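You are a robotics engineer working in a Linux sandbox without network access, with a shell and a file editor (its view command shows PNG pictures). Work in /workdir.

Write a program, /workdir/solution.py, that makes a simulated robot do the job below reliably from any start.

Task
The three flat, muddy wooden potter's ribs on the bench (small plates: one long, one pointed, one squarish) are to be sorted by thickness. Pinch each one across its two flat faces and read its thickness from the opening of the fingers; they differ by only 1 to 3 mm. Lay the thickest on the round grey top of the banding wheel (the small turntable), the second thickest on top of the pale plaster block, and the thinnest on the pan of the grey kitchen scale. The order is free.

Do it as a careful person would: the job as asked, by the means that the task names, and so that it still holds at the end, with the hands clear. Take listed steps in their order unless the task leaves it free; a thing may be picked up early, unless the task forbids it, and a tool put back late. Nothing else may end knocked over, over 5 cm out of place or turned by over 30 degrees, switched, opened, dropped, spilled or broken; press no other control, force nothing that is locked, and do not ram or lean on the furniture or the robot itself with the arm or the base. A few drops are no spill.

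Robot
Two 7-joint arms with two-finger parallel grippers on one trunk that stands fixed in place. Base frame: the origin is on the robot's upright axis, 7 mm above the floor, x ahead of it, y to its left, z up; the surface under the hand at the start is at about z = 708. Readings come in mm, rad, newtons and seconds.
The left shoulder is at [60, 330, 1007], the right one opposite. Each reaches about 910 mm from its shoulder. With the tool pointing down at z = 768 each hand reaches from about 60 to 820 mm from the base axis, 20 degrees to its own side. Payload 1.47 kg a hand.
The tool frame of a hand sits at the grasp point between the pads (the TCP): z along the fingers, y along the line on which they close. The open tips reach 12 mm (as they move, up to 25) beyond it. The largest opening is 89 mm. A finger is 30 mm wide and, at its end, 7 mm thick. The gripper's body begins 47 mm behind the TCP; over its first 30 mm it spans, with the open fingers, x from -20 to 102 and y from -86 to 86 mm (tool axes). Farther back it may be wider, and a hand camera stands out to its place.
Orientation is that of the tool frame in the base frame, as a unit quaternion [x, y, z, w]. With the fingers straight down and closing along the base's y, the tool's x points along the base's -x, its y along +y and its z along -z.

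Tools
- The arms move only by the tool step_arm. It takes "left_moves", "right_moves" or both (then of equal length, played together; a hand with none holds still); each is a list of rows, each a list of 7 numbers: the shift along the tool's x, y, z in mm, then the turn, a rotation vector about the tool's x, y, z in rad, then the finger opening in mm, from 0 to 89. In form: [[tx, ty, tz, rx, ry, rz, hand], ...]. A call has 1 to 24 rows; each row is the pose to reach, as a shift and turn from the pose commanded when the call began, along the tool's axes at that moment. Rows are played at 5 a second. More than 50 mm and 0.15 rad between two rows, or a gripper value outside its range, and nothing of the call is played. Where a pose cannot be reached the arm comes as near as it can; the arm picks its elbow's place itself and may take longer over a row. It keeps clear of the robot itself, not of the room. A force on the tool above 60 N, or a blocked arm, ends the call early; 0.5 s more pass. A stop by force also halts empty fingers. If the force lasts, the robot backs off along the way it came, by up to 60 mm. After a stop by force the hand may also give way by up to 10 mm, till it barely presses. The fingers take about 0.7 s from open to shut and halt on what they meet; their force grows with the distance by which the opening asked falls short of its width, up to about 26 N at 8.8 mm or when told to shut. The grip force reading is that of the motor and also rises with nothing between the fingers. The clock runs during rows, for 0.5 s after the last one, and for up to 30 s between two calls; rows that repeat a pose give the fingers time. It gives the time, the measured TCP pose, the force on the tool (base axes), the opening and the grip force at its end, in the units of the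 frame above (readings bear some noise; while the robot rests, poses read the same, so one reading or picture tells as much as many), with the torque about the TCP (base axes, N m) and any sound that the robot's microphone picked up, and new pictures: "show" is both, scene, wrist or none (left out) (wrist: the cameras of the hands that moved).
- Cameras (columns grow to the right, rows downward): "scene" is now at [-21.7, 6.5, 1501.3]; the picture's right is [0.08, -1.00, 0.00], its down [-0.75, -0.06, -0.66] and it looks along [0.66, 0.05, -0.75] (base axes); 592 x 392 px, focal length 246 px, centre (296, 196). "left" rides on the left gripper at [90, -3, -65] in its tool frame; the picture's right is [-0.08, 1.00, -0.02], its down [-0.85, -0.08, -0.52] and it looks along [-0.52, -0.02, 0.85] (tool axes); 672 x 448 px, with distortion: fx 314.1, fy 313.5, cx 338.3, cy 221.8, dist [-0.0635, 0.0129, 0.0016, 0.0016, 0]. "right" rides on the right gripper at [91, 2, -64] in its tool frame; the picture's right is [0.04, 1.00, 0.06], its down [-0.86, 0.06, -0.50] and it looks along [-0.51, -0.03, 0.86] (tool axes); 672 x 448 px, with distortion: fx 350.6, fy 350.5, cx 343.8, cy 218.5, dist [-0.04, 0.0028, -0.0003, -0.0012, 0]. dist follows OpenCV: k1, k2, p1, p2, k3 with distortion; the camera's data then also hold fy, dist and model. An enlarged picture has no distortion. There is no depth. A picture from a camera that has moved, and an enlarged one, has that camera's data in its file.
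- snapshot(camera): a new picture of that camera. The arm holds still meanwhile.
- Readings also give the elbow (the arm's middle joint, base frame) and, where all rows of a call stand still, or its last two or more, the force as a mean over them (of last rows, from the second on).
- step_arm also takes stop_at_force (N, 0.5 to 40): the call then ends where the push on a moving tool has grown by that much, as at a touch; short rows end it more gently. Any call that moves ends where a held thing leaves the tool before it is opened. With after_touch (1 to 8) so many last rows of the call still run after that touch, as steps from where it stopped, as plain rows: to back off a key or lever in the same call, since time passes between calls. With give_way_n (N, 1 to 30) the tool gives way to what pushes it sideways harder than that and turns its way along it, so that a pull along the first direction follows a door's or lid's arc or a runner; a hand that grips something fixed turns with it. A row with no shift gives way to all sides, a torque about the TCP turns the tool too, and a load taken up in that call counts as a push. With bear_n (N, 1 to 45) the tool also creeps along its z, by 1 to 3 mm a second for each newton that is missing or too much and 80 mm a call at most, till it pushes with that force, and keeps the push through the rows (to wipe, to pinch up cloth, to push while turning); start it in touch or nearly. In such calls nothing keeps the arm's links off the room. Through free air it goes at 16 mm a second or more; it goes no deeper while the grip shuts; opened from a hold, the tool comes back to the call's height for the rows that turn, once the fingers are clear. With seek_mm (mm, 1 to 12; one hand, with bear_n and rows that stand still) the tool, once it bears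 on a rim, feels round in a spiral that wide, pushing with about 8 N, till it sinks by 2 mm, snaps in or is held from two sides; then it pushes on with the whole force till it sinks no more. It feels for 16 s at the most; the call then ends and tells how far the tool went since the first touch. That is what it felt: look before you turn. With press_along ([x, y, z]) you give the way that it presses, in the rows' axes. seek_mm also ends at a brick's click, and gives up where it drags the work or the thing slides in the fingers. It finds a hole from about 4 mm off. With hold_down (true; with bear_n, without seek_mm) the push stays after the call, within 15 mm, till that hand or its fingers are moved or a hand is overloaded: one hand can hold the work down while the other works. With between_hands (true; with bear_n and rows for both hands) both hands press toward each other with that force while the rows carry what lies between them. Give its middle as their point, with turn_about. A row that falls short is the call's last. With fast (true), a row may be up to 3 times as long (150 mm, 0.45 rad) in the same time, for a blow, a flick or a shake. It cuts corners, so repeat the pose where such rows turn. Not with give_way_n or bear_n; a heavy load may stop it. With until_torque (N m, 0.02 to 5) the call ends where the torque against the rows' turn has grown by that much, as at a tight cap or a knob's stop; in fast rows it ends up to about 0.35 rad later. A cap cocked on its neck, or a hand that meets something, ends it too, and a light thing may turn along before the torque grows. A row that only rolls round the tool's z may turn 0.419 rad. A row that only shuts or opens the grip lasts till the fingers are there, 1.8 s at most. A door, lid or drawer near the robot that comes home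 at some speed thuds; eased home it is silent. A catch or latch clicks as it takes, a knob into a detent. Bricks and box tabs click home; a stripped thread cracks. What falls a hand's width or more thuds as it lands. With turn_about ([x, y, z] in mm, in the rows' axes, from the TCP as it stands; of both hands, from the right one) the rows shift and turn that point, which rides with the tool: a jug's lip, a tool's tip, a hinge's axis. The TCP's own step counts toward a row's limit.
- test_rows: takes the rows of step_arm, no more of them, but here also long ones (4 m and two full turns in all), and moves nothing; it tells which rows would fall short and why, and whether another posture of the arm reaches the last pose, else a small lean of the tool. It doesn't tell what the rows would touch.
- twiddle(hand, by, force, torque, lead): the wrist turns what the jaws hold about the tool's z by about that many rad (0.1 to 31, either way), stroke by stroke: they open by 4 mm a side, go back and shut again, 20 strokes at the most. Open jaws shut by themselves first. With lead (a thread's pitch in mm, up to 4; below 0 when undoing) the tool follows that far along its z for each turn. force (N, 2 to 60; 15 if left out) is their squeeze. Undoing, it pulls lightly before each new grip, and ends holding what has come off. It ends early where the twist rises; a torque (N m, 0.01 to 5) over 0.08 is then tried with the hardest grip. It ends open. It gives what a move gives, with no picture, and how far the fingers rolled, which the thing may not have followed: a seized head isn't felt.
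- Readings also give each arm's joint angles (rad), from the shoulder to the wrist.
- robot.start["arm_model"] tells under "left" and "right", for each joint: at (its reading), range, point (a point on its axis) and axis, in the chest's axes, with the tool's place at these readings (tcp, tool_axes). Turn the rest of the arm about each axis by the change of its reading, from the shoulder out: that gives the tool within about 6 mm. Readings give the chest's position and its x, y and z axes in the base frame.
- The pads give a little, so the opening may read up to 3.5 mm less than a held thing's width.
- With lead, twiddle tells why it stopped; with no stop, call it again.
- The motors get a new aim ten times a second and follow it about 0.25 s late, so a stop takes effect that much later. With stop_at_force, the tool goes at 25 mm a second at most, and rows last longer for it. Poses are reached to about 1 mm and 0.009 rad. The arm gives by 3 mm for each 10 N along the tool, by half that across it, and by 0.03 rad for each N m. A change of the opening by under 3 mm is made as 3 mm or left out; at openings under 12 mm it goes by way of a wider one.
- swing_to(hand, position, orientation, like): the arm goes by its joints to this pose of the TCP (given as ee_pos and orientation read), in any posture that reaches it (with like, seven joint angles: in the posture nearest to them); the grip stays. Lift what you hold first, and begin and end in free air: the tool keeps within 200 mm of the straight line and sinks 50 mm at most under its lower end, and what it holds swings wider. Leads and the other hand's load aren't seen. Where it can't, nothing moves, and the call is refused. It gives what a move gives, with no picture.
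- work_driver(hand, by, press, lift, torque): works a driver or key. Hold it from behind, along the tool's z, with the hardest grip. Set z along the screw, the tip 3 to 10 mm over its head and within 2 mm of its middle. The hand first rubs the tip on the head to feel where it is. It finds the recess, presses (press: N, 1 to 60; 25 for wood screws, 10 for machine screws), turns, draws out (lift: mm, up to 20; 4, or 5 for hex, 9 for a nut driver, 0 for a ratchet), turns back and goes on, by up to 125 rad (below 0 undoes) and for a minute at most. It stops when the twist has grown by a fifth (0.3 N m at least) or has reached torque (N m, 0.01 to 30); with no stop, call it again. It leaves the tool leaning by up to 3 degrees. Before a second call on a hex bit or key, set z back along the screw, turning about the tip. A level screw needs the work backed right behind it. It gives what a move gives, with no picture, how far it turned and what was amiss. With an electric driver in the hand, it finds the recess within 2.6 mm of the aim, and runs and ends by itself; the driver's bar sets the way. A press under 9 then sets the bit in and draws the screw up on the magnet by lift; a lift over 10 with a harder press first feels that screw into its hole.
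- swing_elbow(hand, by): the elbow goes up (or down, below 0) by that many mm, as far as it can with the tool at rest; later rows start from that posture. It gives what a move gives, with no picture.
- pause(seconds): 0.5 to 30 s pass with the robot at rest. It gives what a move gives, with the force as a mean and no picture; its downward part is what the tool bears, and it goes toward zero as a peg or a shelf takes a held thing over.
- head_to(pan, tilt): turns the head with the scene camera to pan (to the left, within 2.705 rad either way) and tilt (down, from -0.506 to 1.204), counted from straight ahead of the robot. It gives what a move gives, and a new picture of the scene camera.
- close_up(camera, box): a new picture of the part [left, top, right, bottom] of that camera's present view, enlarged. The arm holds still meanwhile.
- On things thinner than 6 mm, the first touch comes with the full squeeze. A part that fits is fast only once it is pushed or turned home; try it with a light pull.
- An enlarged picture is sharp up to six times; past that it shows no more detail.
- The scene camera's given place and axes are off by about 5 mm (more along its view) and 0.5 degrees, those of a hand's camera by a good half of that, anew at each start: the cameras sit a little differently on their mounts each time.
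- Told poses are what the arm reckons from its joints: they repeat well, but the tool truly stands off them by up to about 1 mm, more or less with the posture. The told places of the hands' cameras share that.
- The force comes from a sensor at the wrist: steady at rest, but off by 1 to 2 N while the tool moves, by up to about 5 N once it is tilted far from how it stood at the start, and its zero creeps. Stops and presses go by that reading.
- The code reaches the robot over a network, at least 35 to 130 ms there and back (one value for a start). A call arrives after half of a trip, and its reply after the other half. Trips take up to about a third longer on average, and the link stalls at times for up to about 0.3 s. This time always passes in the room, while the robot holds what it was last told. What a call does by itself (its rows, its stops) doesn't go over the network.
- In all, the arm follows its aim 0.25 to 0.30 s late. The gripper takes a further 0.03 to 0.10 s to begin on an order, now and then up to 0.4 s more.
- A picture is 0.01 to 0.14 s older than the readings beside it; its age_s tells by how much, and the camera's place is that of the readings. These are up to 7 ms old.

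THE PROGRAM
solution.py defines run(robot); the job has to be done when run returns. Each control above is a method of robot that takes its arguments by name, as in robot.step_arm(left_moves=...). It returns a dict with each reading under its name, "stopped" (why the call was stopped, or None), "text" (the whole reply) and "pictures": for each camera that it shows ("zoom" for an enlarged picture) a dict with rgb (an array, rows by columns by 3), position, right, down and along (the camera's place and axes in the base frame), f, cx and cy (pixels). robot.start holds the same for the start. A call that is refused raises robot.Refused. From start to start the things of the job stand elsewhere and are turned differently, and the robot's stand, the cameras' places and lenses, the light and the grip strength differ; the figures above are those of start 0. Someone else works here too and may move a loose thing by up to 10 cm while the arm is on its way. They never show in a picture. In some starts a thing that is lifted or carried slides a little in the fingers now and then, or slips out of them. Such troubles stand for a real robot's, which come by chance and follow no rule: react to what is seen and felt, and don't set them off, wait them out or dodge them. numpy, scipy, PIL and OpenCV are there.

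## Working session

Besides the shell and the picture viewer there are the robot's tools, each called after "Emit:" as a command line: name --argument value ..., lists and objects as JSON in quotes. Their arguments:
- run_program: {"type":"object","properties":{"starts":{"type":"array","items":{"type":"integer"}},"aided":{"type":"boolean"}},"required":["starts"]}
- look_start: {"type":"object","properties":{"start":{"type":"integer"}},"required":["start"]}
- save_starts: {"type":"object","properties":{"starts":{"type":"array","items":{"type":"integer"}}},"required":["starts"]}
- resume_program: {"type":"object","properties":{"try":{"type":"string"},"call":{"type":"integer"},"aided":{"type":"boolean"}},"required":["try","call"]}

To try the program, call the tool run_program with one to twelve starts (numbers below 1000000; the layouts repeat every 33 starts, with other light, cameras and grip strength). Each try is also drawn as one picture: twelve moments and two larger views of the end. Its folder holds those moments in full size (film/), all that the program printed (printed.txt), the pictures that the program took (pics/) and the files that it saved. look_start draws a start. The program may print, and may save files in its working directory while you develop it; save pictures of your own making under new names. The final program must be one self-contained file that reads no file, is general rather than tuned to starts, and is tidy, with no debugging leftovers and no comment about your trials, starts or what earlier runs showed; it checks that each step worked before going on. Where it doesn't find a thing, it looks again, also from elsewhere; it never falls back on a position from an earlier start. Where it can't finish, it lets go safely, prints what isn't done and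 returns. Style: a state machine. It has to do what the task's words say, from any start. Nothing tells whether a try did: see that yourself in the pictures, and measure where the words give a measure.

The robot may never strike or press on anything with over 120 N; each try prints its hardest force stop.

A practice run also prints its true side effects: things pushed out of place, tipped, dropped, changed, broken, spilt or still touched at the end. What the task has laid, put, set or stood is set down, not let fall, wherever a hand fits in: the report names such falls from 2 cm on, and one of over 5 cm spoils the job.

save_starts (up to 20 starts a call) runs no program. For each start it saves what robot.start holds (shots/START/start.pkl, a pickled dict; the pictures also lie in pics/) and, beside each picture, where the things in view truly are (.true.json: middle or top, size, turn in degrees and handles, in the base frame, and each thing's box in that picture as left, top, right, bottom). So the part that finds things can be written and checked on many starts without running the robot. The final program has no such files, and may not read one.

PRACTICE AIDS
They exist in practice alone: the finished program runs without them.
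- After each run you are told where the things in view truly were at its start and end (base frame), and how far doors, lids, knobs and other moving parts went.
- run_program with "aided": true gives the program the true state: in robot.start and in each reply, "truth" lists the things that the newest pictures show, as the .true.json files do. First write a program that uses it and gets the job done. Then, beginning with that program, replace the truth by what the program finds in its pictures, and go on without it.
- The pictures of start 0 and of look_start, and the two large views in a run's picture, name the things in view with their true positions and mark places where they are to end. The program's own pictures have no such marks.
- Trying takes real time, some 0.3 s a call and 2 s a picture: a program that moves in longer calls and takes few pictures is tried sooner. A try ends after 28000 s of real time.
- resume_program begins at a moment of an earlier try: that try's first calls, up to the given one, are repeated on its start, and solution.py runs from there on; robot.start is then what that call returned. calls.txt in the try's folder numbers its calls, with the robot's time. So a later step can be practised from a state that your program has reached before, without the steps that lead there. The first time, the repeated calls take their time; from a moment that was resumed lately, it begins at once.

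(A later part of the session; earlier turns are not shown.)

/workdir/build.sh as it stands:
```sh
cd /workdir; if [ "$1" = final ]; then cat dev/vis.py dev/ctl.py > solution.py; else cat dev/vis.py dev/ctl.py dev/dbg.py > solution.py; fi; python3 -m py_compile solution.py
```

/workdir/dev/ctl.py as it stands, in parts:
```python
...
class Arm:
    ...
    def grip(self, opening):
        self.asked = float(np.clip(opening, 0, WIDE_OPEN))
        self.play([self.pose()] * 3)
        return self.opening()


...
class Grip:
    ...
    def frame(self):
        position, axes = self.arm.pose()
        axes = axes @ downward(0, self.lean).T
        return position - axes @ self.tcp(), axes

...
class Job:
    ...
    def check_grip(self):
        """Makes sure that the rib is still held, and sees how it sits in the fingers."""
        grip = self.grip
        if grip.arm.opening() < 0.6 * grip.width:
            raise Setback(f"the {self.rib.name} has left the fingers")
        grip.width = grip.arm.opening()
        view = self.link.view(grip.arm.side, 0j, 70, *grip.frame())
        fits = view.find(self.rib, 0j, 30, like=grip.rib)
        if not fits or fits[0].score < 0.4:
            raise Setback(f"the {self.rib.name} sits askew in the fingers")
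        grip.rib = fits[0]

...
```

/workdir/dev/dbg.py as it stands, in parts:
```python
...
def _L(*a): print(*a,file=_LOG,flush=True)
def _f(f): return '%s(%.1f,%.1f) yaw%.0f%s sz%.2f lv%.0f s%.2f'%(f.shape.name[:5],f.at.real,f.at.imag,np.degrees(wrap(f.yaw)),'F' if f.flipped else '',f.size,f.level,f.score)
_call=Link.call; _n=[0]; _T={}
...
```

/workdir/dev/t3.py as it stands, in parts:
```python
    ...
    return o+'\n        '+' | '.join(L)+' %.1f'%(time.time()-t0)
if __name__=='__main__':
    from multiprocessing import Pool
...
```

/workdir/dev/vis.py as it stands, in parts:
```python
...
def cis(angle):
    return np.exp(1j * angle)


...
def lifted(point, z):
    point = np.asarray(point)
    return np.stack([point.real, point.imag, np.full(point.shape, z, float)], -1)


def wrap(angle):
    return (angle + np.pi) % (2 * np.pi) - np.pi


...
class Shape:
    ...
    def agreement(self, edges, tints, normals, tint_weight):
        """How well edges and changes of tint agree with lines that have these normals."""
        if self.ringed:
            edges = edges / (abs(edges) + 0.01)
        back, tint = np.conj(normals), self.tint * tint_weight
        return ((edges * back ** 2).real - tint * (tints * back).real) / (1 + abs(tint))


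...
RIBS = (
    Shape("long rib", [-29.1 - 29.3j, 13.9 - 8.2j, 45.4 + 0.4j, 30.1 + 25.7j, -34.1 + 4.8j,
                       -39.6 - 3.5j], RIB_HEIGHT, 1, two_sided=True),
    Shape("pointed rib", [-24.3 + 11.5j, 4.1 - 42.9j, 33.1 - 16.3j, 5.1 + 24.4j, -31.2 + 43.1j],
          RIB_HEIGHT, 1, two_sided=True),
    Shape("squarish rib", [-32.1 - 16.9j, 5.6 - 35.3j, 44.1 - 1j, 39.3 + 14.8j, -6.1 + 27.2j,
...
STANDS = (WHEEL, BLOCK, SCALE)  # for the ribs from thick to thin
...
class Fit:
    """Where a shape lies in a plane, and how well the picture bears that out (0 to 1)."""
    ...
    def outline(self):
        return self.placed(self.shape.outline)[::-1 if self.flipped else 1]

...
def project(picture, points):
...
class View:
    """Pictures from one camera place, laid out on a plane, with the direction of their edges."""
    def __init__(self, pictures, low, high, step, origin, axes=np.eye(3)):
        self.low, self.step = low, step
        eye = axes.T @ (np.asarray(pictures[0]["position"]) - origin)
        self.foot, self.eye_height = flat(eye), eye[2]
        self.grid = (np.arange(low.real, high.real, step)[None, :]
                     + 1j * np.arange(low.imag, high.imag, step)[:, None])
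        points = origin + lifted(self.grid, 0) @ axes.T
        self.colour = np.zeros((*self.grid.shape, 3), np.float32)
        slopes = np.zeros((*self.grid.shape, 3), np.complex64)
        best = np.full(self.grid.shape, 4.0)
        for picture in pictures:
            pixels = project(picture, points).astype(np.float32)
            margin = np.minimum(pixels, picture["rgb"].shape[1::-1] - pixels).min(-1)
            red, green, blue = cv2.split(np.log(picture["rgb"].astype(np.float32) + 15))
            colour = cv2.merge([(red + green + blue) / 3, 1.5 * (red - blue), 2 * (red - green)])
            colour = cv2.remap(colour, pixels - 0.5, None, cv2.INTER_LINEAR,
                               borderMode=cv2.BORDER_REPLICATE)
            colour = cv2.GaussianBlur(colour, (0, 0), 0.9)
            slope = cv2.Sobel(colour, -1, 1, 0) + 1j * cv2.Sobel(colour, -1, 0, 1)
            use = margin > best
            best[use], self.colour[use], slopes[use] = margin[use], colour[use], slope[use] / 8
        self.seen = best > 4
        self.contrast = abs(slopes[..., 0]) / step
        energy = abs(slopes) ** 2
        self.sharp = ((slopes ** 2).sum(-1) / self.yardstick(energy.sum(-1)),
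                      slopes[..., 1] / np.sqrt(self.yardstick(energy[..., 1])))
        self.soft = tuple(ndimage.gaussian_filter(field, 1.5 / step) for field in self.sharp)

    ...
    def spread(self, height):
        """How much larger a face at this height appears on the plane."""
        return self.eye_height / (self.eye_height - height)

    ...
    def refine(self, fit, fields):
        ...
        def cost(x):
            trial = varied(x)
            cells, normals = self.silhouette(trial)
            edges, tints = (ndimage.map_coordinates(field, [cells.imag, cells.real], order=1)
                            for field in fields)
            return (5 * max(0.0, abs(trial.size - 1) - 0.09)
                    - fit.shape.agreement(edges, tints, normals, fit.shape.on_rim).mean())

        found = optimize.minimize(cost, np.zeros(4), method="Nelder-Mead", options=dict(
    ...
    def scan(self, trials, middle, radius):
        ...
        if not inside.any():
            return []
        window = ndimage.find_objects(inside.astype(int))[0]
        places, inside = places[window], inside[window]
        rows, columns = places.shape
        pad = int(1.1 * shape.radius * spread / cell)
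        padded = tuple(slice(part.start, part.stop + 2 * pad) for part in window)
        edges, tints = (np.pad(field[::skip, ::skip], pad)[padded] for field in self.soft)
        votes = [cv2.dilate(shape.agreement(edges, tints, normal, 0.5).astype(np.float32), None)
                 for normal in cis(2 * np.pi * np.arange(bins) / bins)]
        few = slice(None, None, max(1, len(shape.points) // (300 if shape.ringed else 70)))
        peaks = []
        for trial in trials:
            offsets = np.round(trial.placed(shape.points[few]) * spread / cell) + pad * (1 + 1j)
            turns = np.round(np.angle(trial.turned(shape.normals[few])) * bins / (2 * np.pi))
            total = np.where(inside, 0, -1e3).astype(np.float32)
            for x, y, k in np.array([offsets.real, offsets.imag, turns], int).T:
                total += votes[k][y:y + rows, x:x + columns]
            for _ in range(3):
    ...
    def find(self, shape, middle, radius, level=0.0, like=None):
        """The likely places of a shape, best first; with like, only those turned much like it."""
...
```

```bash
cd /workdir && cat runs/006_start0/log.txt; ls runs/006_start0 runs/006_start0/pics
```

```text
== touch_bench None None bench None cpu 0
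  #1 3.8 swing_to l [279.9, 570.1, 1022.2] op 88.8 F [0.0, -0.2, 0.1] g 0.1 q3 -0.01 q7 -0.00  
     TRUE long w [430.0, 351.0, 712.0] -147.0 0
     TRUE pointe [367.0, 208.0, 711.0] 128.0 0
     TRUE plaste [401.0, -246.0, 725.0] -170.0 0
     TRUE square [406.0, 21.0, 710.0] 43.0 0
  #2 7.4 swing_to r [279.8, -570.1, 1022.7] op 88.8 F [-0.1, -0.2, -0.1] g 0.1 q3 -0.02 q7 0.01  
  #3 8.6 head_to r [280.0, -569.9, 1022.5] op 88.8 F [-0.1, -0.1, -0.2] g 0.0 q3 -0.02 q7 0.01  
    find v0 r700 bandi(761.1,219.9) yaw-5 sz0.95 lv0 s0.82 
    find v0 r700 plast(385.8,-251.1) yaw-171 sz1.03 lv0 s0.68 next 0.54
    find v0 r700 kitch(688.7,-35.0) yaw17 sz1.02 lv0 s0.70 next 0.48
    find v0 r700 long (421.7,350.0) yaw-147 sz1.04 lv0 s0.82 next 0.65
    find v0 r700 point(355.7,205.6) yaw128 sz1.05 lv0 s0.84 next 0.59
    find v0 r700 squar(388.7,20.7) yaw43 sz1.02 lv0 s0.85 next 0.59
  #8 18.3 step_arm l [280.1, 569.8, 1022.0] op 29.9 F [0.1, 0.2, 0.0] g 0.0 q3 -0.01 q7 0.00  
  #9 21.7 swing_to l [459.9, -89.2, 862.3] op 29.9 F [0.1, 0.2, 0.1] g 0.1 q3 0.01 q7 0.01  
  #10 26.9 step_arm l [460.4, -90.6, 767.4] op 29.9 F [0.1, 0.1, 0.1] g 0.0 q3 0.02 q7 0.01  
  #11 30.8 step_arm l [460.3, -90.7, 732.0] op 29.9 F [0.0, 0.3, 0.5] g 0.1 q3 0.02 q7 0.01 stopped in row 16 (left hand): the force on the tool changed by as much as was asked; the commanded pose now l 
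  #12 32.8 step_arm l [459.7, -90.8, 851.3] op 29.9 F [-0.3, -0.1, -0.1] g 0.0 q3 0.03 q7 0.01  
   places ['bandi(761.1,219.9) yaw-5 sz0.95 lv0 s0.82', 'kitch(688.7,-35.0) yaw17 sz1.02 lv0 s0.70', 'plast(385.8,-251.1) yaw-171 sz1.03 lv0 s0.68', 'squar(388.7,20.7) yaw43 sz1.02 lv0 s0.85', 'point(355.7,205.6) yaw128 sz1.05 lv0 s0.84', 'long (421.7,350.0) yaw-147 sz1.04 lv0 s0.82']
== plan None None bench 707.198 cpu 8
== pick long rib ('left', 0.0) bench 707.198 cpu 8
  #13 34.5 step_arm l [459.8, -90.9, 851.8] op 88.3 F [-0.5, 0.0, -0.1] g 0.1 q3 0.03 q7 0.01  
  #14 36.5 swing_to l [422.2, 350.1, 852.2] op 88.3 F [0.0, 0.0, 0.0] g 0.0 q3 -0.01 q7 0.90  
    find v1 r60 long (427.2,348.3) yaw-147 sz1.03 lv0 s0.92 next 0.64
  #16 37.9 step_arm l [428.7, 347.0, 801.7] op 51.5 F [-0.1, 0.3, 0.2] g 0.1 q3 0.00 q7 0.92  
  #17 40.3 step_arm l [427.4, 348.1, 757.1] op 51.5 F [0.1, -0.1, 0.4] g 0.1 q3 -0.00 q7 0.91  
    find v2 r30 long (428.2,348.3) yaw-147 sz1.03 lv0 s0.87 next 0.24
  #19 41.3 step_arm l [429.1, 348.1, 744.3] op 51.5 F [0.1, 0.2, 0.1] g 0.1 q3 -0.00 q7 0.91  
  #20 43.5 step_arm l [429.0, 347.6, 730.0] op 51.5 F [-0.2, 0.0, 0.5] g 0.1 q3 -0.00 q7 0.92 stopped in row 8 (left hand): the force on the tool changed by as much as was asked; the commanded pose now li 
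  #21 44.4 step_arm l [429.0, 347.4, 732.2] op 51.5 F [0.0, 0.4, 0.1] g 0.0 q3 -0.01 q7 0.92  
  #22 46.0 step_arm l [428.8, 347.4, 732.3] op 33.1 F [-0.1, 0.0, 0.2] g 26.0 q3 -0.01 q7 0.92  
     TRUE long w [429.0, 351.0, 712.0] -147.0 0
  #23 47.6 step_arm l [428.8, 347.3, 780.8] op 33.1 F [0.0, 0.4, -0.5] g 25.3 q3 -0.01 q7 0.92  
     TRUE long w [429.0, 351.0, 760.0] -146.0 0
    find v3 r30 long (0.9,1.6) yaw158 sz1.02 lv0 s0.78 next 0.39
== measure long rib ('left', 0.0) bench 707.198 cpu 9
  #25 53.3 step_arm l [456.4, -41.3, 779.7] op 33.1 F [0.2, 0.2, -0.3] g 25.6 q3 0.15 q7 2.29  
     TRUE long w [455.0, -39.0, 760.0] -118.0 0
  #26 54.5 step_arm l [460.3, -90.0, 779.5] op 33.1 F [-0.1, 0.1, -0.4] g 25.5 q3 0.13 q7 2.44  
     TRUE long w [458.0, -88.0, 759.0] -112.0 0
  #27 56.7 step_arm l [459.0, -74.6, 791.2] op 33.1 F [-1.0, 0.0, -0.1] g 25.5 q3 0.94 q7 1.59  
     TRUE long w [457.0, -86.0, 774.0] -118.0 40
  #28 58.8 swing_to r [455.4, -236.6, 901.5] op 88.8 F [-0.1, 0.0, 0.4] g 0.1 q3 0.08 q7 -0.76  
     TRUE long w [458.0, -86.0, 774.0] -118.0 40
  #29 60.4 step_arm r [456.7, -172.2, 846.3] op 26.0 F [0.0, -0.3, 0.2] g 0.0 q3 0.18 q7 -0.84  
    find v4 r30 long (-0.9,1.8) yaw159 sz1.08 lv0 s0.36 next 0.30
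!! SETBACK the long rib sits askew in the fingers
== recover long rib ('left', 0.0) bench 707.198 cpu 9
runs/006_start0:
calls.txt
film
film.png
log.txt
pics
printed.txt
solution.py
views.pkl

runs/006_start0/pics:
000_left.json
000_left.png
000_right.json
000_right.png
000_scene.json
000_scene.png
004_scene.json
004_scene.png
005_zoom.json
005_zoom.png
006_zoom.json
006_zoom.png
007_zoom.json
007_zoom.png
008_zoom.json
008_zoom.png
019_zoom.json
019_zoom.png
023_zoom.json
023_zoom.png
030_zoom.json
030_zoom.png
038_zoom.json
038_zoom.png
```

```bash
cd /workdir && sed -n 325,400p dev/ctl.py
```

```text
        side = np.sign(arm.shoulder.imag)
        position = arm.pivots[0] + [220, side * 240, 15]
        if np.linalg.norm(arm.pose()[0] - position) > 10:
            arm.swing(position, downward(arm.bearing(flat(position))))

    def look_over_bench(self):
        for arm in self.arms:
            self.park(arm)
        self.link.turn_head(0.0, 0.95)
        z = self.bench or BENCH_ABOUT
        pictures = [self.link.picture_of("scene", np.array(
            [[x, side * y, z] for x in span for y in (-30, WORK_HIGH.imag)]))
            for span in ((WORK_LOW.real + 60, 620), (580, WORK_HIGH.real)) for side in (1, -1)]
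        self.overview = View(pictures, WORK_LOW, WORK_HIGH, 1.0, z * UP)
        return self.overview

    def lies_free(self, fit, view):
        """Whether a rib's fit has the level of what lies in the line of sight through it."""
        stands = [self.places[shape] for shape in STANDS if shape in self.places]
        ray = (fit.at - view.foot) * view.spread(fit.level + RIB_HEIGHT)
        return fit.level == max([0.0] + [
            stand.shape.height for stand in stands
            if stand.depth_of(view.foot + ray / view.spread(stand.shape.height + RIB_HEIGHT)) > 0])

    def locate(self, view):
        """Adds to the places what a view shows of the things not yet found."""
        for shapes in (STANDS, RIBS):
            grounds = [(WORK_MIDDLE, WORK_RADIUS, 0.0)]
            if shapes is RIBS:
                grounds += [(fit.at, shape.radius, shape.height)
                            for shape, fit in self.places.items() if shape in STANDS]
            fits = [fit for shape in shapes if shape not in self.places
                    for ground in grounds for fit in view.find(shape, *ground)
                    if fit.score > LIKELY and (shapes is STANDS or self.lies_free(fit, view))]
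            for fit in sorted(fits, key=lambda fit: -fit.score):
                taken = [other for shape, other in self.places.items() if shape in shapes]
                if fit.score < SURE:
                    taken += [other for other in self.mistaken if other.shape is fit.shape]
                if fit.shape not in self.places and all(o.depth_of(fit.at) < 0 for o in taken):
                    self.places[fit.shape] = fit

    def clearance(self, points):
        """How far points on the bench are from anything but the rib in work."""
        view = self.overview
        busy = view.busy().astype(np.uint8)
        for shape, fit in sorted(self.places.items(), key=lambda item: item[0] is not self.rib):
            cells = lifted((fit.outline() - view.low) / view.step, 0)[:, :2].astype(np.int32)
            cv2.fillPoly(busy, [cells], int(shape is not self.rib))
            if shape is self.rib:
                cv2.polylines(busy, [cells], True, 0, 40)
        cells = (np.asarray(points) - view.low) / view.step
        return ndimage.map_coordinates(ndimage.distance_transform_edt(busy == 0) * view.step,
                                       [cells.imag, cells.real], order=1)

    def free_spots(self):
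        """Spots on the bench that both hands reach, the roomiest and most central first."""
        spots = (np.arange(340, 490, 15) + 1j * np.arange(-120, 220, 15)[:, None]).ravel()
        merit = np.minimum(self.clearance(spots), 90) - 0.1 * abs(spots - (420 + 30j))
        return spots[np.argsort(-merit)]

    def look_for(self, arm, fit, radius, least, turned=True):
        """Finds a thing anew with a hand's camera, near where it was."""
        shape = fit.shape
        view = self.link.view(arm.side, fit.at, shape.radius + radius, self.bench * UP)
        fits = view.find(shape, fit.at, radius, fit.level, like=None if turned else fit)
        if not fits or fits[0].score < least:
            raise Setback(f"the {shape.name} is not where it was")
        self.places[shape] = fits[0]
        return fits[0]

    def check_grip(self):
        """Makes sure that the rib is still held, and sees how it sits in the fingers."""
        grip = self.grip
        if grip.arm.opening() < 0.6 * grip.width:
            raise Setback(f"the {self.rib.name} has left the fingers")
        grip.width = grip.arm.opening()
```

View /workdir/runs/006_start0/pics/038_zoom.png

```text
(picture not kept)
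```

View /workdir/runs/006_start0/pics/030_zoom.png

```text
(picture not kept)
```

View /workdir/runs/006_start0/film.png

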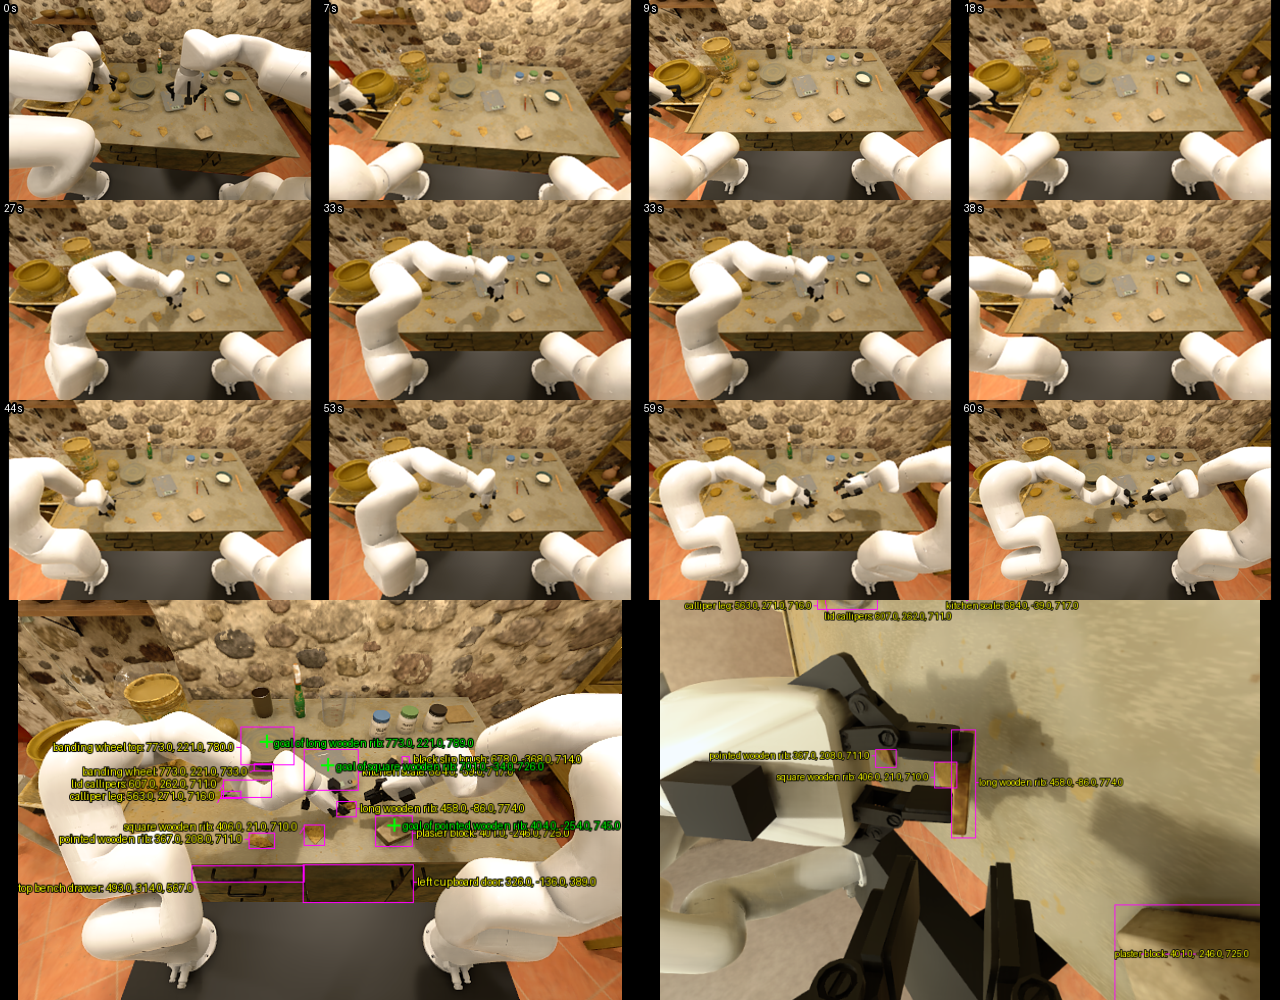

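```bash
cd /workdir/dev && cat > rv.py <<'EOF'
# replay helpers for views.pkl
import pickle,sys,glob
from vis import *
SH={s.name:s for s in RIBS+STANDS}
def load(d): return pickle.load(open(glob.glob(f'/workdir/runs/{d}/views.pkl')[0],'rb'))
def pics(r): return [{**p,'rgb':cv2.imdecode(p['rgb'],1)} for p in r['pics']]
def view(r): return View(pics(r),*r['args'])
def img(V,r):
    origin=r['args'][3]; axes=r['args'][4] if len(r['args'])>4 else np.eye(3)
    out=np.zeros((*V.grid.shape,3),np.uint8); best=np.zeros(V.grid.shape)
    for p in pics(r):
        px=project(p,origin+lifted(V.grid,0)@axes.T).astype(np.float32); m=np.minimum(px,p['rgb'].shape[1::-1]-px).min(-1); u=m>best
        out[u]=cv2.remap(p['rgb'],px-.5,None,cv2.INTER_LINEAR)[u]; best[u]=m[u]
    return out
def draw(im,V,f,col=(255,0,0),k=1):
    p=(V.foot+(f.outline()-V.foot)*V.spread(f.level+f.shape.height)-V.low)/V.step
    cv2.polylines(im,[(np.c_[p.real+.5,p.imag+.5]*k*16-8).astype(np.int32)],True,col,1,cv2.LINE_AA,4)
def fs(f): return '%s(%.1f,%.1f) yaw%.0f%s sz%.2f lv%.0f s%.2f'%(f.shape.name[:5],f.at.real,f.at.imag,np.degrees(wrap(f.yaw)),'F' if f.flipped else '',f.size,f.level,f.score)
def refind(V,q):
    n,m,rad,lv,like,_=q
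    return V.find(SH[n],m,rad,lv,like and Fit(SH[n],*like))
if __name__=='__main__':
    # usage: rv.py run:view ...  -> /workdir/a.png (picture | plane with fit)
    rows=[]
    for a in sys.argv[1:]:
        d,i=a.split(':'); r=load(d)[int(i)]; V=view(r); im=img(V,r)
        for q in r['finds']:
            if q[5] and q[5][0][5]>.25: draw(im,V,Fit(SH[q[0]],*q[5][0]),(0,0,255))
        im=im.transpose(1,0,2)[::-1,::-1]; H=330 if len(sys.argv)>2 else 700
        p=pics(r)[0]['rgb']
        rows.append(np.hstack([cv2.resize(p,(H*3//2,H),interpolation=cv2.INTER_AREA),cv2.resize(im,(H,H),interpolation=cv2.INTER_AREA)]) if len(r['pics'])==1 or len(sys.argv)>2 else im)
    if len(rows)>2:
        if len(rows)%2: rows.append(rows[0]*0)
        rows=[np.hstack(rows[i:i+2]) for i in range(0,len(rows),2)]
    cv2.imwrite('/workdir/a.png',np.vstack(rows)[...,::-1])
EOF
cat > t5.py <<'EOF'
from rv import *
R=load('006_start0')
for i in (3,4):
    V=view(R[i])
    for t in (1,0):
        RIBS[0].tint=t
        print(i,t,[fs(f) for f in refind(V,R[i]['finds'][0])[:4]])
EOF
python3 t5.py; python3 rv.py 006_start0:3 006_start0:4
```

```text
3 1 ['long (0.9,1.6) yaw158 sz1.02 lv0 s0.78', 'long (-0.1,5.4) yaw151 sz1.06 lv0 s0.42', 'long (-19.0,2.4) yaw154 sz0.97 lv0 s0.39', 'long (-22.6,-6.1) yaw175 sz1.01 lv0 s0.34']
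3 0 ['long (0.4,1.6) yaw158 sz1.03 lv0 s0.74', 'long (0.5,1.5) yaw158 sz1.03 lv0 s0.73', 'long (-24.4,3.4) yaw154 sz1.01 lv0 s0.38', 'long (32.9,0.9) yaw159 sz1.09 lv0 s0.26']
4 1 ['long (-0.9,1.8) yaw159 sz1.08 lv0 s0.36', 'long (-20.2,-27.7) yaw155 sz1.06 lv0 s0.30', 'long (5.1,-0.2) yaw178 sz0.94 lv0 s0.22', 'long (-2.4,26.6) yaw175 sz0.94 lv0 s0.22']
4 0 ['long (-2.8,1.2) yaw159 sz0.95 lv0 s0.69', 'long (1.1,-1.6) yaw175 sz0.99 lv0 s0.36', 'long (32.3,4.1) yaw163 sz1.02 lv0 s0.33', 'long (-3.7,31.7) yaw161 sz0.91 lv0 s0.29']
```

View /workdir/a.png

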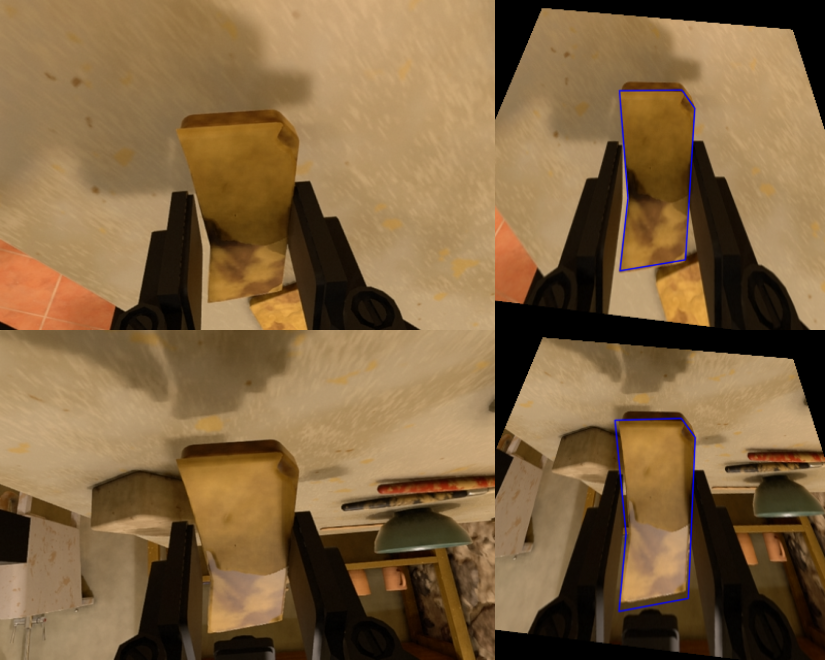

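```bash
cd /workdir && python3 - <<'EOF'
import re
v=open('dev/vis.py').read()
v=v.replace("""        self.low, self.step = low, step
""","""        self.low, self.step = low, step
        self.tint_weight = 1.0  # 0 where things are not seen against the bench
""")
v=v.replace("""            return (5 * max(0.0, abs(trial.size - 1) - 0.09)
                    - fit.shape.agreement(edges, tints, normals, fit.shape.on_rim).mean())
""","""            weights = self.tint_weight * fit.shape.on_rim
            return (5 * max(0.0, abs(trial.size - 1) - 0.09)
                    - fit.shape.agreement(edges, tints, normals, weights).mean())
""")
v=v.replace("""        votes = [cv2.dilate(shape.agreement(edges, tints, normal, 0.5).astype(np.float32), None)
                 for normal in cis(2 * np.pi * np.arange(bins) / bins)]
""","""        votes = [shape.agreement(edges, tints, normal, self.tint_weight / 2)
                 for normal in cis(2 * np.pi * np.arange(bins) / bins)]
        votes = [cv2.dilate(vote.astype(np.float32), None) for vote in votes]
""")
open('dev/vis.py','w').write(v)
c=open('dev/ctl.py').read()
c=c.replace("""        view = self.link.view(grip.arm.side, 0j, 70, *grip.frame())
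""","""        view = self.link.view(grip.arm.side, 0j, 70, *grip.frame())
        view.tint_weight = 0.0
""")
open('dev/ctl.py','w').write(c)
EOF
sh build.sh
```

```text
(no output)
```

Emit:
run_program --starts '[0]' --aided true

```text
start 0: the program ran to its end; ended at 322 s after 194 calls; force stops 0; side effects: none; picture: runs/007_start0/film.png
truly, at the start (base frame, mm): long wooden rib middle [430.0, 351.0, 712.0], turned -147.0 degrees; banding wheel top [773.0, 221.0, 789.0], turned -73.0 degrees; pointed wooden rib middle [367.0, 208.0, 711.0], turned 128.0 degrees; plaster block middle [401.0, -246.0, 725.0], turned -170.0 degrees; square wooden rib middle [406.0, 21.0, 710.0], turned 43.0 degrees; kitchen scale pan top [701.0, -34.0, 726.0], turned -73.0 degrees; calliper leg middle [563.0, 271.0, 716.0], turned to 0.0 degrees (shut 0.0, open 70.0); lid callipers middle [607.0, 262.0, 711.0], turned -80.0 degrees; middle-sized clay ball middle [658.0, 440.0, 739.0]; banding wheel top middle [773.0, 221.0, 780.0], turned to -0.0 degrees (shut 0.0, open 360.0); kitchen scale tare button middle [618.0, -117.0, 727.0], slid to -0.0 (shut 0.0, open 2.0); small clay ball middle [776.0, 416.0, 736.0]; banding wheel middle [773.0, 221.0, 733.0], turned -73.0 degrees
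truly, at the end (base frame, mm): long wooden rib middle [777.0, 228.0, 793.0], turned 151.0 degrees; banding wheel top [773.0, 221.0, 789.0], turned -73.0 degrees; pointed wooden rib middle [403.0, -252.0, 745.0], turned 2.0 degrees; plaster block middle [401.0, -246.0, 725.0], turned -170.0 degrees; square wooden rib middle [708.0, -32.0, 728.0], turned 48.0 degrees; kitchen scale pan top [701.0, -34.0, 726.0], turned -73.0 degrees
truly, parts that move: calliper leg turns from 0 (shut) to 70 (open) degrees: 0 at the start, 0 to 0 on the way, 0 at the end; banding wheel top turns from 0 (shut) to 360 (open) degrees: -0 at the start, -0 to -0 on the way, 0 at the end; kitchen scale tare button slides from 0 (shut) to 2 (open) mm: -0 at the start, -0 to -0 on the way, -0 at the end; left cupboard door turns from 0 (shut) to 100 (open) degrees: 0 at the start, 0 to 0 on the way, 0 at the end; top bench drawer slides from 0 (shut) to 360 (open) mm: 0 at the start, 0 to 0 on the way, 0 at the end; middle bench drawer slides from 0 (shut) to 360 (open) mm: 0 at the start, 0 to 0 on the way, 0 at the end
long rib: the fingers read 8.1 mm
pointed rib: the fingers read 6.0 mm
squarish rib: the fingers read 4.8 mm
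The long rib lies on the banding wheel.
The pointed rib lies on the plaster block.
The squarish rib lies on the kitchen scale.
```

```bash
cd /workdir && sed -n '50,175p' runs/007_start0/log.txt | cut -c1-150
```

```text
     TRUE long w [459.0, -85.0, 773.0] -117.0 40
  #33 67.2 step_arm r [457.2, -122.0, 802.7] op 8.1 F [-0.1, -0.1, 0.7] g 26.0 q3 0.16 q7 -0.92  
     TRUE long w [459.0, -86.0, 773.0] -117.0 39
  #34 68.6 step_arm l [460.3, -74.0, 790.5] op 44.9 F [-1.3, -0.6, 0.6] g 0.1 q3 0.94 q7 1.59  
  #35 69.7 pause r [457.2, -122.0, 802.6] op 8.1 F [-0.1, -0.1, 0.5] g 26.0 q3 0.16 q7 -0.92  
  #36 70.8 pause r [457.2, -121.9, 802.6] op 8.1 F [-0.2, -0.1, 0.4] g 26.3 q3 0.16 q7 -0.92  
  #37 71.8 pause r [457.2, -122.0, 802.6] op 8.1 F [-0.3, 0.0, 0.3] g 25.9 q3 0.16 q7 -0.92  
     TRUE long w [459.0, -86.0, 772.0] -117.0 39
  #38 72.6 step_arm l [460.2, -74.9, 789.2] op 44.9 F [-1.4, -0.8, 0.9] g 0.1 q3 0.93 q7 1.59  
     TRUE long w [459.0, -86.0, 772.0] -117.0 40
  #39 74.5 step_arm l [460.2, -74.9, 789.4] op 33.1 F [-1.5, -0.5, 1.1] g 25.8 q3 0.93 q7 1.59  
  #40 76.1 step_arm r [457.2, -122.0, 802.6] op 26.0 F [-0.1, 0.1, 0.3] g 0.1 q3 0.16 q7 -0.92  
  #41 78.3 step_arm r [456.2, -236.5, 899.8] op 26.0 F [-0.4, -0.1, 0.2] g 0.0 q3 -0.01 q7 -0.76  
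  #42 80.3 swing_to r [279.7, -570.4, 1021.7] op 26.0 F [-0.1, -0.1, -0.2] g 0.1 q3 -0.02 q7 0.01  
== put_down long rib ('left', 0.0) bench 707.198 cpu 8
  #43 85.9 step_arm l [434.6, 288.2, 782.0] op 33.1 F [-0.6, -0.4, 0.0] g 25.3 q3 0.65 q7 1.05  
     TRUE long w [434.0, 290.0, 762.0] -143.0 5
  #44 87.3 step_arm l [430.4, 349.5, 779.3] op 33.1 F [0.0, 0.1, 0.1] g 25.7 q3 0.57 q7 0.97  
     TRUE long w [430.0, 353.0, 759.0] -146.0 1
  #45 89.2 step_arm l [429.5, 348.3, 747.2] op 33.1 F [-0.1, 0.2, 0.1] g 26.2 q3 0.55 q7 1.13  
     TRUE long w [430.0, 352.0, 727.0] -146.0 1
  #46 91.5 step_arm l [430.6, 349.9, 732.3] op 33.1 F [-0.1, 0.4, 0.6] g 26.2 q3 0.49 q7 1.18 stopped in row 9 (left hand): the force on the tool chan
     TRUE long w [431.0, 353.0, 712.0] -146.0 0
  #47 93.0 step_arm l [430.7, 348.6, 732.3] op 46.7 F [-0.2, 0.3, 0.3] g 0.0 q3 0.49 q7 1.19  
  #48 94.4 step_arm l [430.2, 348.4, 756.9] op 46.7 F [0.0, -0.2, 0.4] g 0.1 q3 0.57 q7 1.08  
  #49 96.0 step_arm l [429.9, 348.1, 852.5] op 88.8 F [0.2, 0.2, 0.3] g 0.1 q3 0.61 q7 0.80  
== plan long rib ('left', 0.0) bench 707.198 cpu 8
== pick pointed rib ('left', 0.0) bench 707.198 cpu 8
  #50 99.5 swing_to l [354.6, 206.0, 851.4] op 88.8 F [-0.1, 0.2, 0.1] g 0.1 q3 0.02 q7 -1.54  
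    find v5 r60 point(369.1,208.5) yaw128 sz1.04 lv0 s0.89 next 0.47
  #52 101.0 step_arm l [368.2, 209.3, 801.0] op 57.5 F [-0.1, 0.1, 0.1] g 0.0 q3 0.01 q7 -1.57  
  #53 103.4 step_arm l [368.1, 208.3, 756.7] op 57.5 F [0.0, 0.3, 0.4] g 0.0 q3 0.01 q7 -1.58  
    find v6 r30 point(368.8,207.8) yaw128 sz1.03 lv0 s0.87 next 0.26
  #55 104.5 step_arm l [367.1, 207.9, 743.4] op 57.5 F [0.1, 0.2, 0.1] g 0.1 q3 0.01 q7 -1.54  
  #56 106.7 step_arm l [369.0, 207.6, 728.9] op 57.5 F [0.1, 0.1, 0.2] g 0.1 q3 0.01 q7 -1.55 stopped in row 8 (left hand): the force on the tool chan
  #57 107.7 step_arm l [368.0, 207.8, 731.3] op 57.5 F [0.3, 0.3, 0.3] g 0.1 q3 0.01 q7 -1.55  
  #58 109.3 step_arm l [368.4, 207.8, 731.7] op 38.4 F [-0.3, 0.5, 0.5] g 25.6 q3 0.01 q7 -1.55  
     TRUE pointe [368.0, 207.0, 711.0] 127.0 0
  #59 110.9 step_arm l [368.3, 208.1, 780.3] op 38.4 F [0.0, 0.5, -0.2] g 25.6 q3 0.02 q7 -1.56  
     TRUE pointe [368.0, 207.0, 759.0] 127.0 0
    find v7 r30 point(1.4,2.2) yaw-123 sz1.01 lv0 s0.72 next 0.26
== measure pointed rib ('left', 0.0) bench 707.198 cpu 9
  #61 116.5 step_arm l [408.6, 170.5, 779.0] op 38.4 F [-0.2, 0.2, 0.1] g 25.5 q3 0.02 q7 0.76  
     TRUE pointe [410.0, 170.0, 758.0] -103.0 0
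  #62 119.8 step_arm l [430.0, 150.8, 779.5] op 38.4 F [-0.1, 0.1, 0.0] g 25.5 q3 -0.08 q7 2.00  
     TRUE pointe [431.0, 152.0, 758.0] -32.0 0
  #63 122.0 step_arm l [430.1, 164.7, 790.6] op 38.4 F [-1.3, -0.7, 1.0] g 25.6 q3 0.02 q7 0.72  
     TRUE pointe [431.0, 152.0, 774.0] -26.0 40
  #64 124.3 swing_to r [427.9, 1.7, 899.6] op 26.0 F [-0.4, 0.2, 0.4] g 0.0 q3 0.14 q7 -0.58  
  #65 125.9 step_arm r [427.6, 67.1, 844.6] op 26.0 F [-0.2, 0.1, 0.4] g 0.1 q3 0.22 q7 -0.70  
    find v8 r30 point(-0.6,2.5) yaw-121 sz0.98 lv0 s0.66 next 0.31
  #67 126.9 step_arm r [428.7, 77.9, 836.4] op 26.0 F [-0.1, -0.1, 0.4] g 0.0 q3 0.23 q7 -0.72  
  #68 130.2 step_arm r [427.5, 116.2, 803.2] op 26.0 F [-0.2, 0.1, 0.4] g 0.0 q3 0.26 q7 -0.80  
  #69 131.8 step_arm r [427.6, 116.3, 803.4] op 6.0 F [-0.2, 0.5, 1.0] g 24.8 q3 0.26 q7 -0.80  
  #70 133.4 step_arm l [429.9, 164.4, 790.4] op 50.4 F [-1.1, -0.6, 1.1] g 0.1 q3 0.02 q7 0.72  
     TRUE pointe [431.0, 152.0, 773.0] -25.0 40
  #71 134.5 pause r [427.6, 116.1, 803.2] op 6.0 F [-0.4, 0.1, 0.4] g 25.1 q3 0.26 q7 -0.80  
  #72 135.5 pause r [427.6, 116.1, 803.2] op 6.0 F [-0.2, 0.0, 0.4] g 24.9 q3 0.26 q7 -0.80  
  #73 136.6 pause r [427.6, 116.1, 803.2] op 6.0 F [-0.4, 0.0, 0.5] g 24.7 q3 0.26 q7 -0.80  
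  #74 137.4 step_arm l [429.6, 163.4, 789.3] op 50.4 F [-1.5, -0.8, 0.7] g 0.0 q3 0.02 q7 0.71  
  #75 138.8 step_arm l [429.8, 164.2, 789.4] op 38.4 F [-1.1, -0.4, 1.0] g 25.8 q3 0.02 q7 0.71  
  #76 140.3 step_arm r [427.5, 116.1, 803.1] op 26.0 F [-0.3, 0.0, 0.6] g 0.1 q3 0.26 q7 -0.80  
  #77 142.5 step_arm r [428.2, 1.2, 899.5] op 26.0 F [-0.5, -0.1, 0.5] g 0.0 q3 0.15 q7 -0.58  
  #78 145.0 swing_to r [280.0, -570.2, 1021.9] op 26.0 F [-0.2, -0.3, -0.1] g 0.1 q3 -0.02 q7 0.01  
== put_down pointed rib ('left', 0.0) bench 707.198 cpu 9
  #79 150.4 step_arm l [393.1, 183.7, 784.8] op 38.4 F [0.1, 0.5, 0.0] g 26.1 q3 0.13 q7 -0.19  
     TRUE pointe [390.0, 186.0, 765.0] -162.0 14
  #80 153.6 step_arm l [366.8, 207.8, 779.4] op 38.4 F [0.2, -0.1, 0.1] g 25.7 q3 0.11 q7 -1.57  
     TRUE pointe [366.0, 207.0, 759.0] 126.0 0
  #81 155.6 step_arm l [366.0, 208.3, 746.3] op 38.4 F [0.0, 0.0, 0.5] g 25.4 q3 0.10 q7 -1.54  
     TRUE pointe [366.0, 208.0, 726.0] 126.0 0
  #82 157.8 step_arm l [366.0, 208.2, 731.9] op 38.4 F [-0.2, 0.5, 0.6] g 25.9 q3 0.10 q7 -1.53 stopped in row 8 (left hand): the force on the tool ch
     TRUE pointe [366.0, 208.0, 711.0] 126.0 1
  #83 159.2 step_arm l [366.1, 208.2, 731.9] op 52.4 F [0.0, 0.2, 0.1] g 0.1 q3 0.10 q7 -1.53  
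     TRUE pointe [366.0, 208.0, 711.0] 126.0 0
  #84 160.6 step_arm l [365.8, 208.6, 756.5] op 52.4 F [-0.1, 0.3, 0.0] g 0.1 q3 0.11 q7 -1.56  
  #85 162.2 step_arm l [365.5, 209.0, 851.7] op 88.8 F [0.0, 0.2, 0.2] g 0.0 q3 0.10 q7 -1.60  
== plan pointed rib ('left', 0.0) bench 707.198 cpu 9
== pick squarish rib ('left', 0.0) bench 707.198 cpu 9
  #86 166.2 swing_to l [389.8, 18.1, 848.8] op 88.8 F [0.0, 0.4, 0.2] g 0.0 q3 0.03 q7 1.16  
    find v9 r60 squar(396.3,22.3) yaw43 sz1.00 lv0 s0.93 next 0.55
  #88 167.7 step_arm l [396.6, 21.2, 798.5] op 76.8 F [0.2, 0.2, 0.3] g 0.1 q3 0.02 q7 1.15  
  #89 170.1 step_arm l [397.0, 19.6, 753.6] op 76.8 F [0.0, 0.0, 0.0] g 0.2 q3 0.02 q7 1.15  
    find v10 r30 squar(397.7,22.6) yaw43 sz0.97 lv0 s0.91 next 0.29
  #91 171.1 step_arm l [399.1, 20.6, 741.3] op 76.8 F [0.0, -0.1, 0.1] g 0.0 q3 0.02 q7 1.14  
  #92 173.6 step_arm l [399.0, 19.8, 723.6] op 76.8 F [0.3, 0.0, 0.9] g 0.1 q3 0.02 q7 1.14 stopped in row 9 (left hand): the force on the tool change
  #93 174.4 step_arm l [398.4, 20.0, 729.0] op 76.8 F [0.2, 0.0, 0.1] g 0.0 q3 0.02 q7 1.14  
  #94 176.0 step_arm l [398.4, 20.0, 729.1] op 57.5 F [0.1, -0.1, 0.1] g 26.2 q3 0.02 q7 1.14  
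     TRUE square [405.0, 23.0, 710.0] 44.0 0
  #95 177.6 step_arm l [397.9, 20.6, 777.4] op 57.5 F [0.1, 0.1, -0.1] g 26.0 q3 0.03 q7 1.14  
     TRUE square [404.0, 23.0, 758.0] 44.0 0
    find v11 r30 squar(0.8,3.8) yaw22 sz0.95 lv0 s0.81 next 0.28
== measure squarish rib ('left', 0.0) bench 707.198 cpu 9
  #97 180.8 step_arm l [415.2, 29.9, 776.1] op 57.5 F [0.2, 0.2, -0.3] g 25.9 q3 -0.17 q7 2.20  
     TRUE square [415.0, 36.0, 757.0] 112.0 0
  #98 183.1 step_arm l [415.1, 44.2, 788.5] op 57.5 F [-1.2, -0.7, 0.8] g 26.2 q3 0.21 q7 0.79  
     TRUE square [415.0, 37.0, 770.0] 118.0 40
  #99 185.4 swing_to r [413.9, -116.1, 900.5] op 26.0 F [-0.3, 0.0, 0.3] g 0.2 q3 0.02 q7 -0.66  
     TRUE square [416.0, 36.0, 770.0] 118.0 40
  #100 187.0 step_arm r [414.4, -52.9, 844.8] op 26.0 F [0.2, -0.4, 0.4] g 0.1 q3 0.12 q7 -0.81  
    find v12 r30 squar(0.6,4.0) yaw22 sz0.96 lv0 s0.75 next 0.28
  #102 188.0 step_arm r [412.5, -40.4, 836.0] op 26.0 F [-0.4, 0.3, 0.7] g 0.0 q3 0.14 q7 -0.82  
     TRUE square [415.0, 36.0, 770.0] 118.0 40
  #103 191.2 step_arm r [414.1, -2.6, 804.4] op 26.0 F [-0.4, -0.2, 0.5] g 0.0 q3 0.19 q7 -0.93  
     TRUE square [416.0, 36.0, 770.0] 118.0 40
  #104 192.6 step_arm r [414.0, -2.7, 804.2] op 5.3 F [-0.4, -0.3, 0.5] g 24.7 q3 0.19 q7 -0.92  
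     TRUE square [416.0, 36.0, 770.0] 118.0 41
  #105 194.0 step_arm l [415.2, 43.9, 789.0] op 69.2 F [-1.3, -0.8, 0.8] g 0.1 q3 0.21 q7 0.80  
     TRUE square [416.0, 37.0, 771.0] 118.0 41
  #106 195.1 pause r [414.0, -2.6, 804.3] op 4.8 F [-0.4, -0.3, 0.4] g 24.6 q3 0.19 q7 -0.93  
  #107 196.2 pause r [414.0, -2.6, 804.3] op 4.8 F [-0.2, -0.1, 0.5] g 24.7 q3 0.19 q7 -0.93  
     TRUE square [416.0, 37.0, 771.0] 118.0 40
  #108 197.2 pause r [414.0, -2.6, 804.3] op 4.8 F [-0.5, -0.3, 0.6] g 24.8 q3 0.19 q7 -0.93  
  #109 198.1 step_arm l [415.2, 42.5, 787.8] op 69.2 F [-1.0, -0.7, 1.0] g 0.0 q3 0.21 q7 0.80  
  #110 199.5 step_arm l [415.3, 42.7, 787.9] op 57.5 F [-1.3, -0.6, 1.1] g 26.1 q3 0.21 q7 0.80  
  #111 200.9 step_arm r [414.1, -2.7, 804.3] op 26.0 F [-0.5, -0.3, 0.4] g 0.1 q3 0.19 q7 -0.92  
  #112 203.3 step_arm r [413.8, -118.3, 900.8] op 26.0 F [-0.2, -0.1, 0.4] g 0.0 q3 0.02 q7 -0.67  
     TRUE square [416.0, 36.0, 771.0] 118.0 40
  #113 205.4 swing_to r [279.8, -570.4, 1022.0] op 26.0 F [-0.4, 0.2, -0.3] g 0.1 q3 -0.03 q7 0.01  
== put_down squarish rib ('left', 0.0) bench 707.198 cpu 10
  #114 208.8 step_arm l [398.5, 18.9, 776.7] op 57.5 F [-0.1, -0.1, 0.3] g 25.9 q3 0.04 q7 1.15  
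     TRUE square [405.0, 21.0, 760.0] 44.0 0
  #115 210.8 step_arm l [398.4, 19.0, 743.3] op 57.5 F [0.3, 0.2, 0.2] g 25.8 q3 0.04 q7 1.15  
     TRUE square [405.0, 22.0, 726.0] 44.0 0
  #116 213.1 step_arm l [399.2, 18.1, 728.9] op 57.5 F [0.0, 0.3, 0.5] g 25.7 q3 0.03 q7 1.16 stopped in row 9 (left hand): the force on the tool chan
     TRUE square [406.0, 21.0, 712.0] 45.0 0
```

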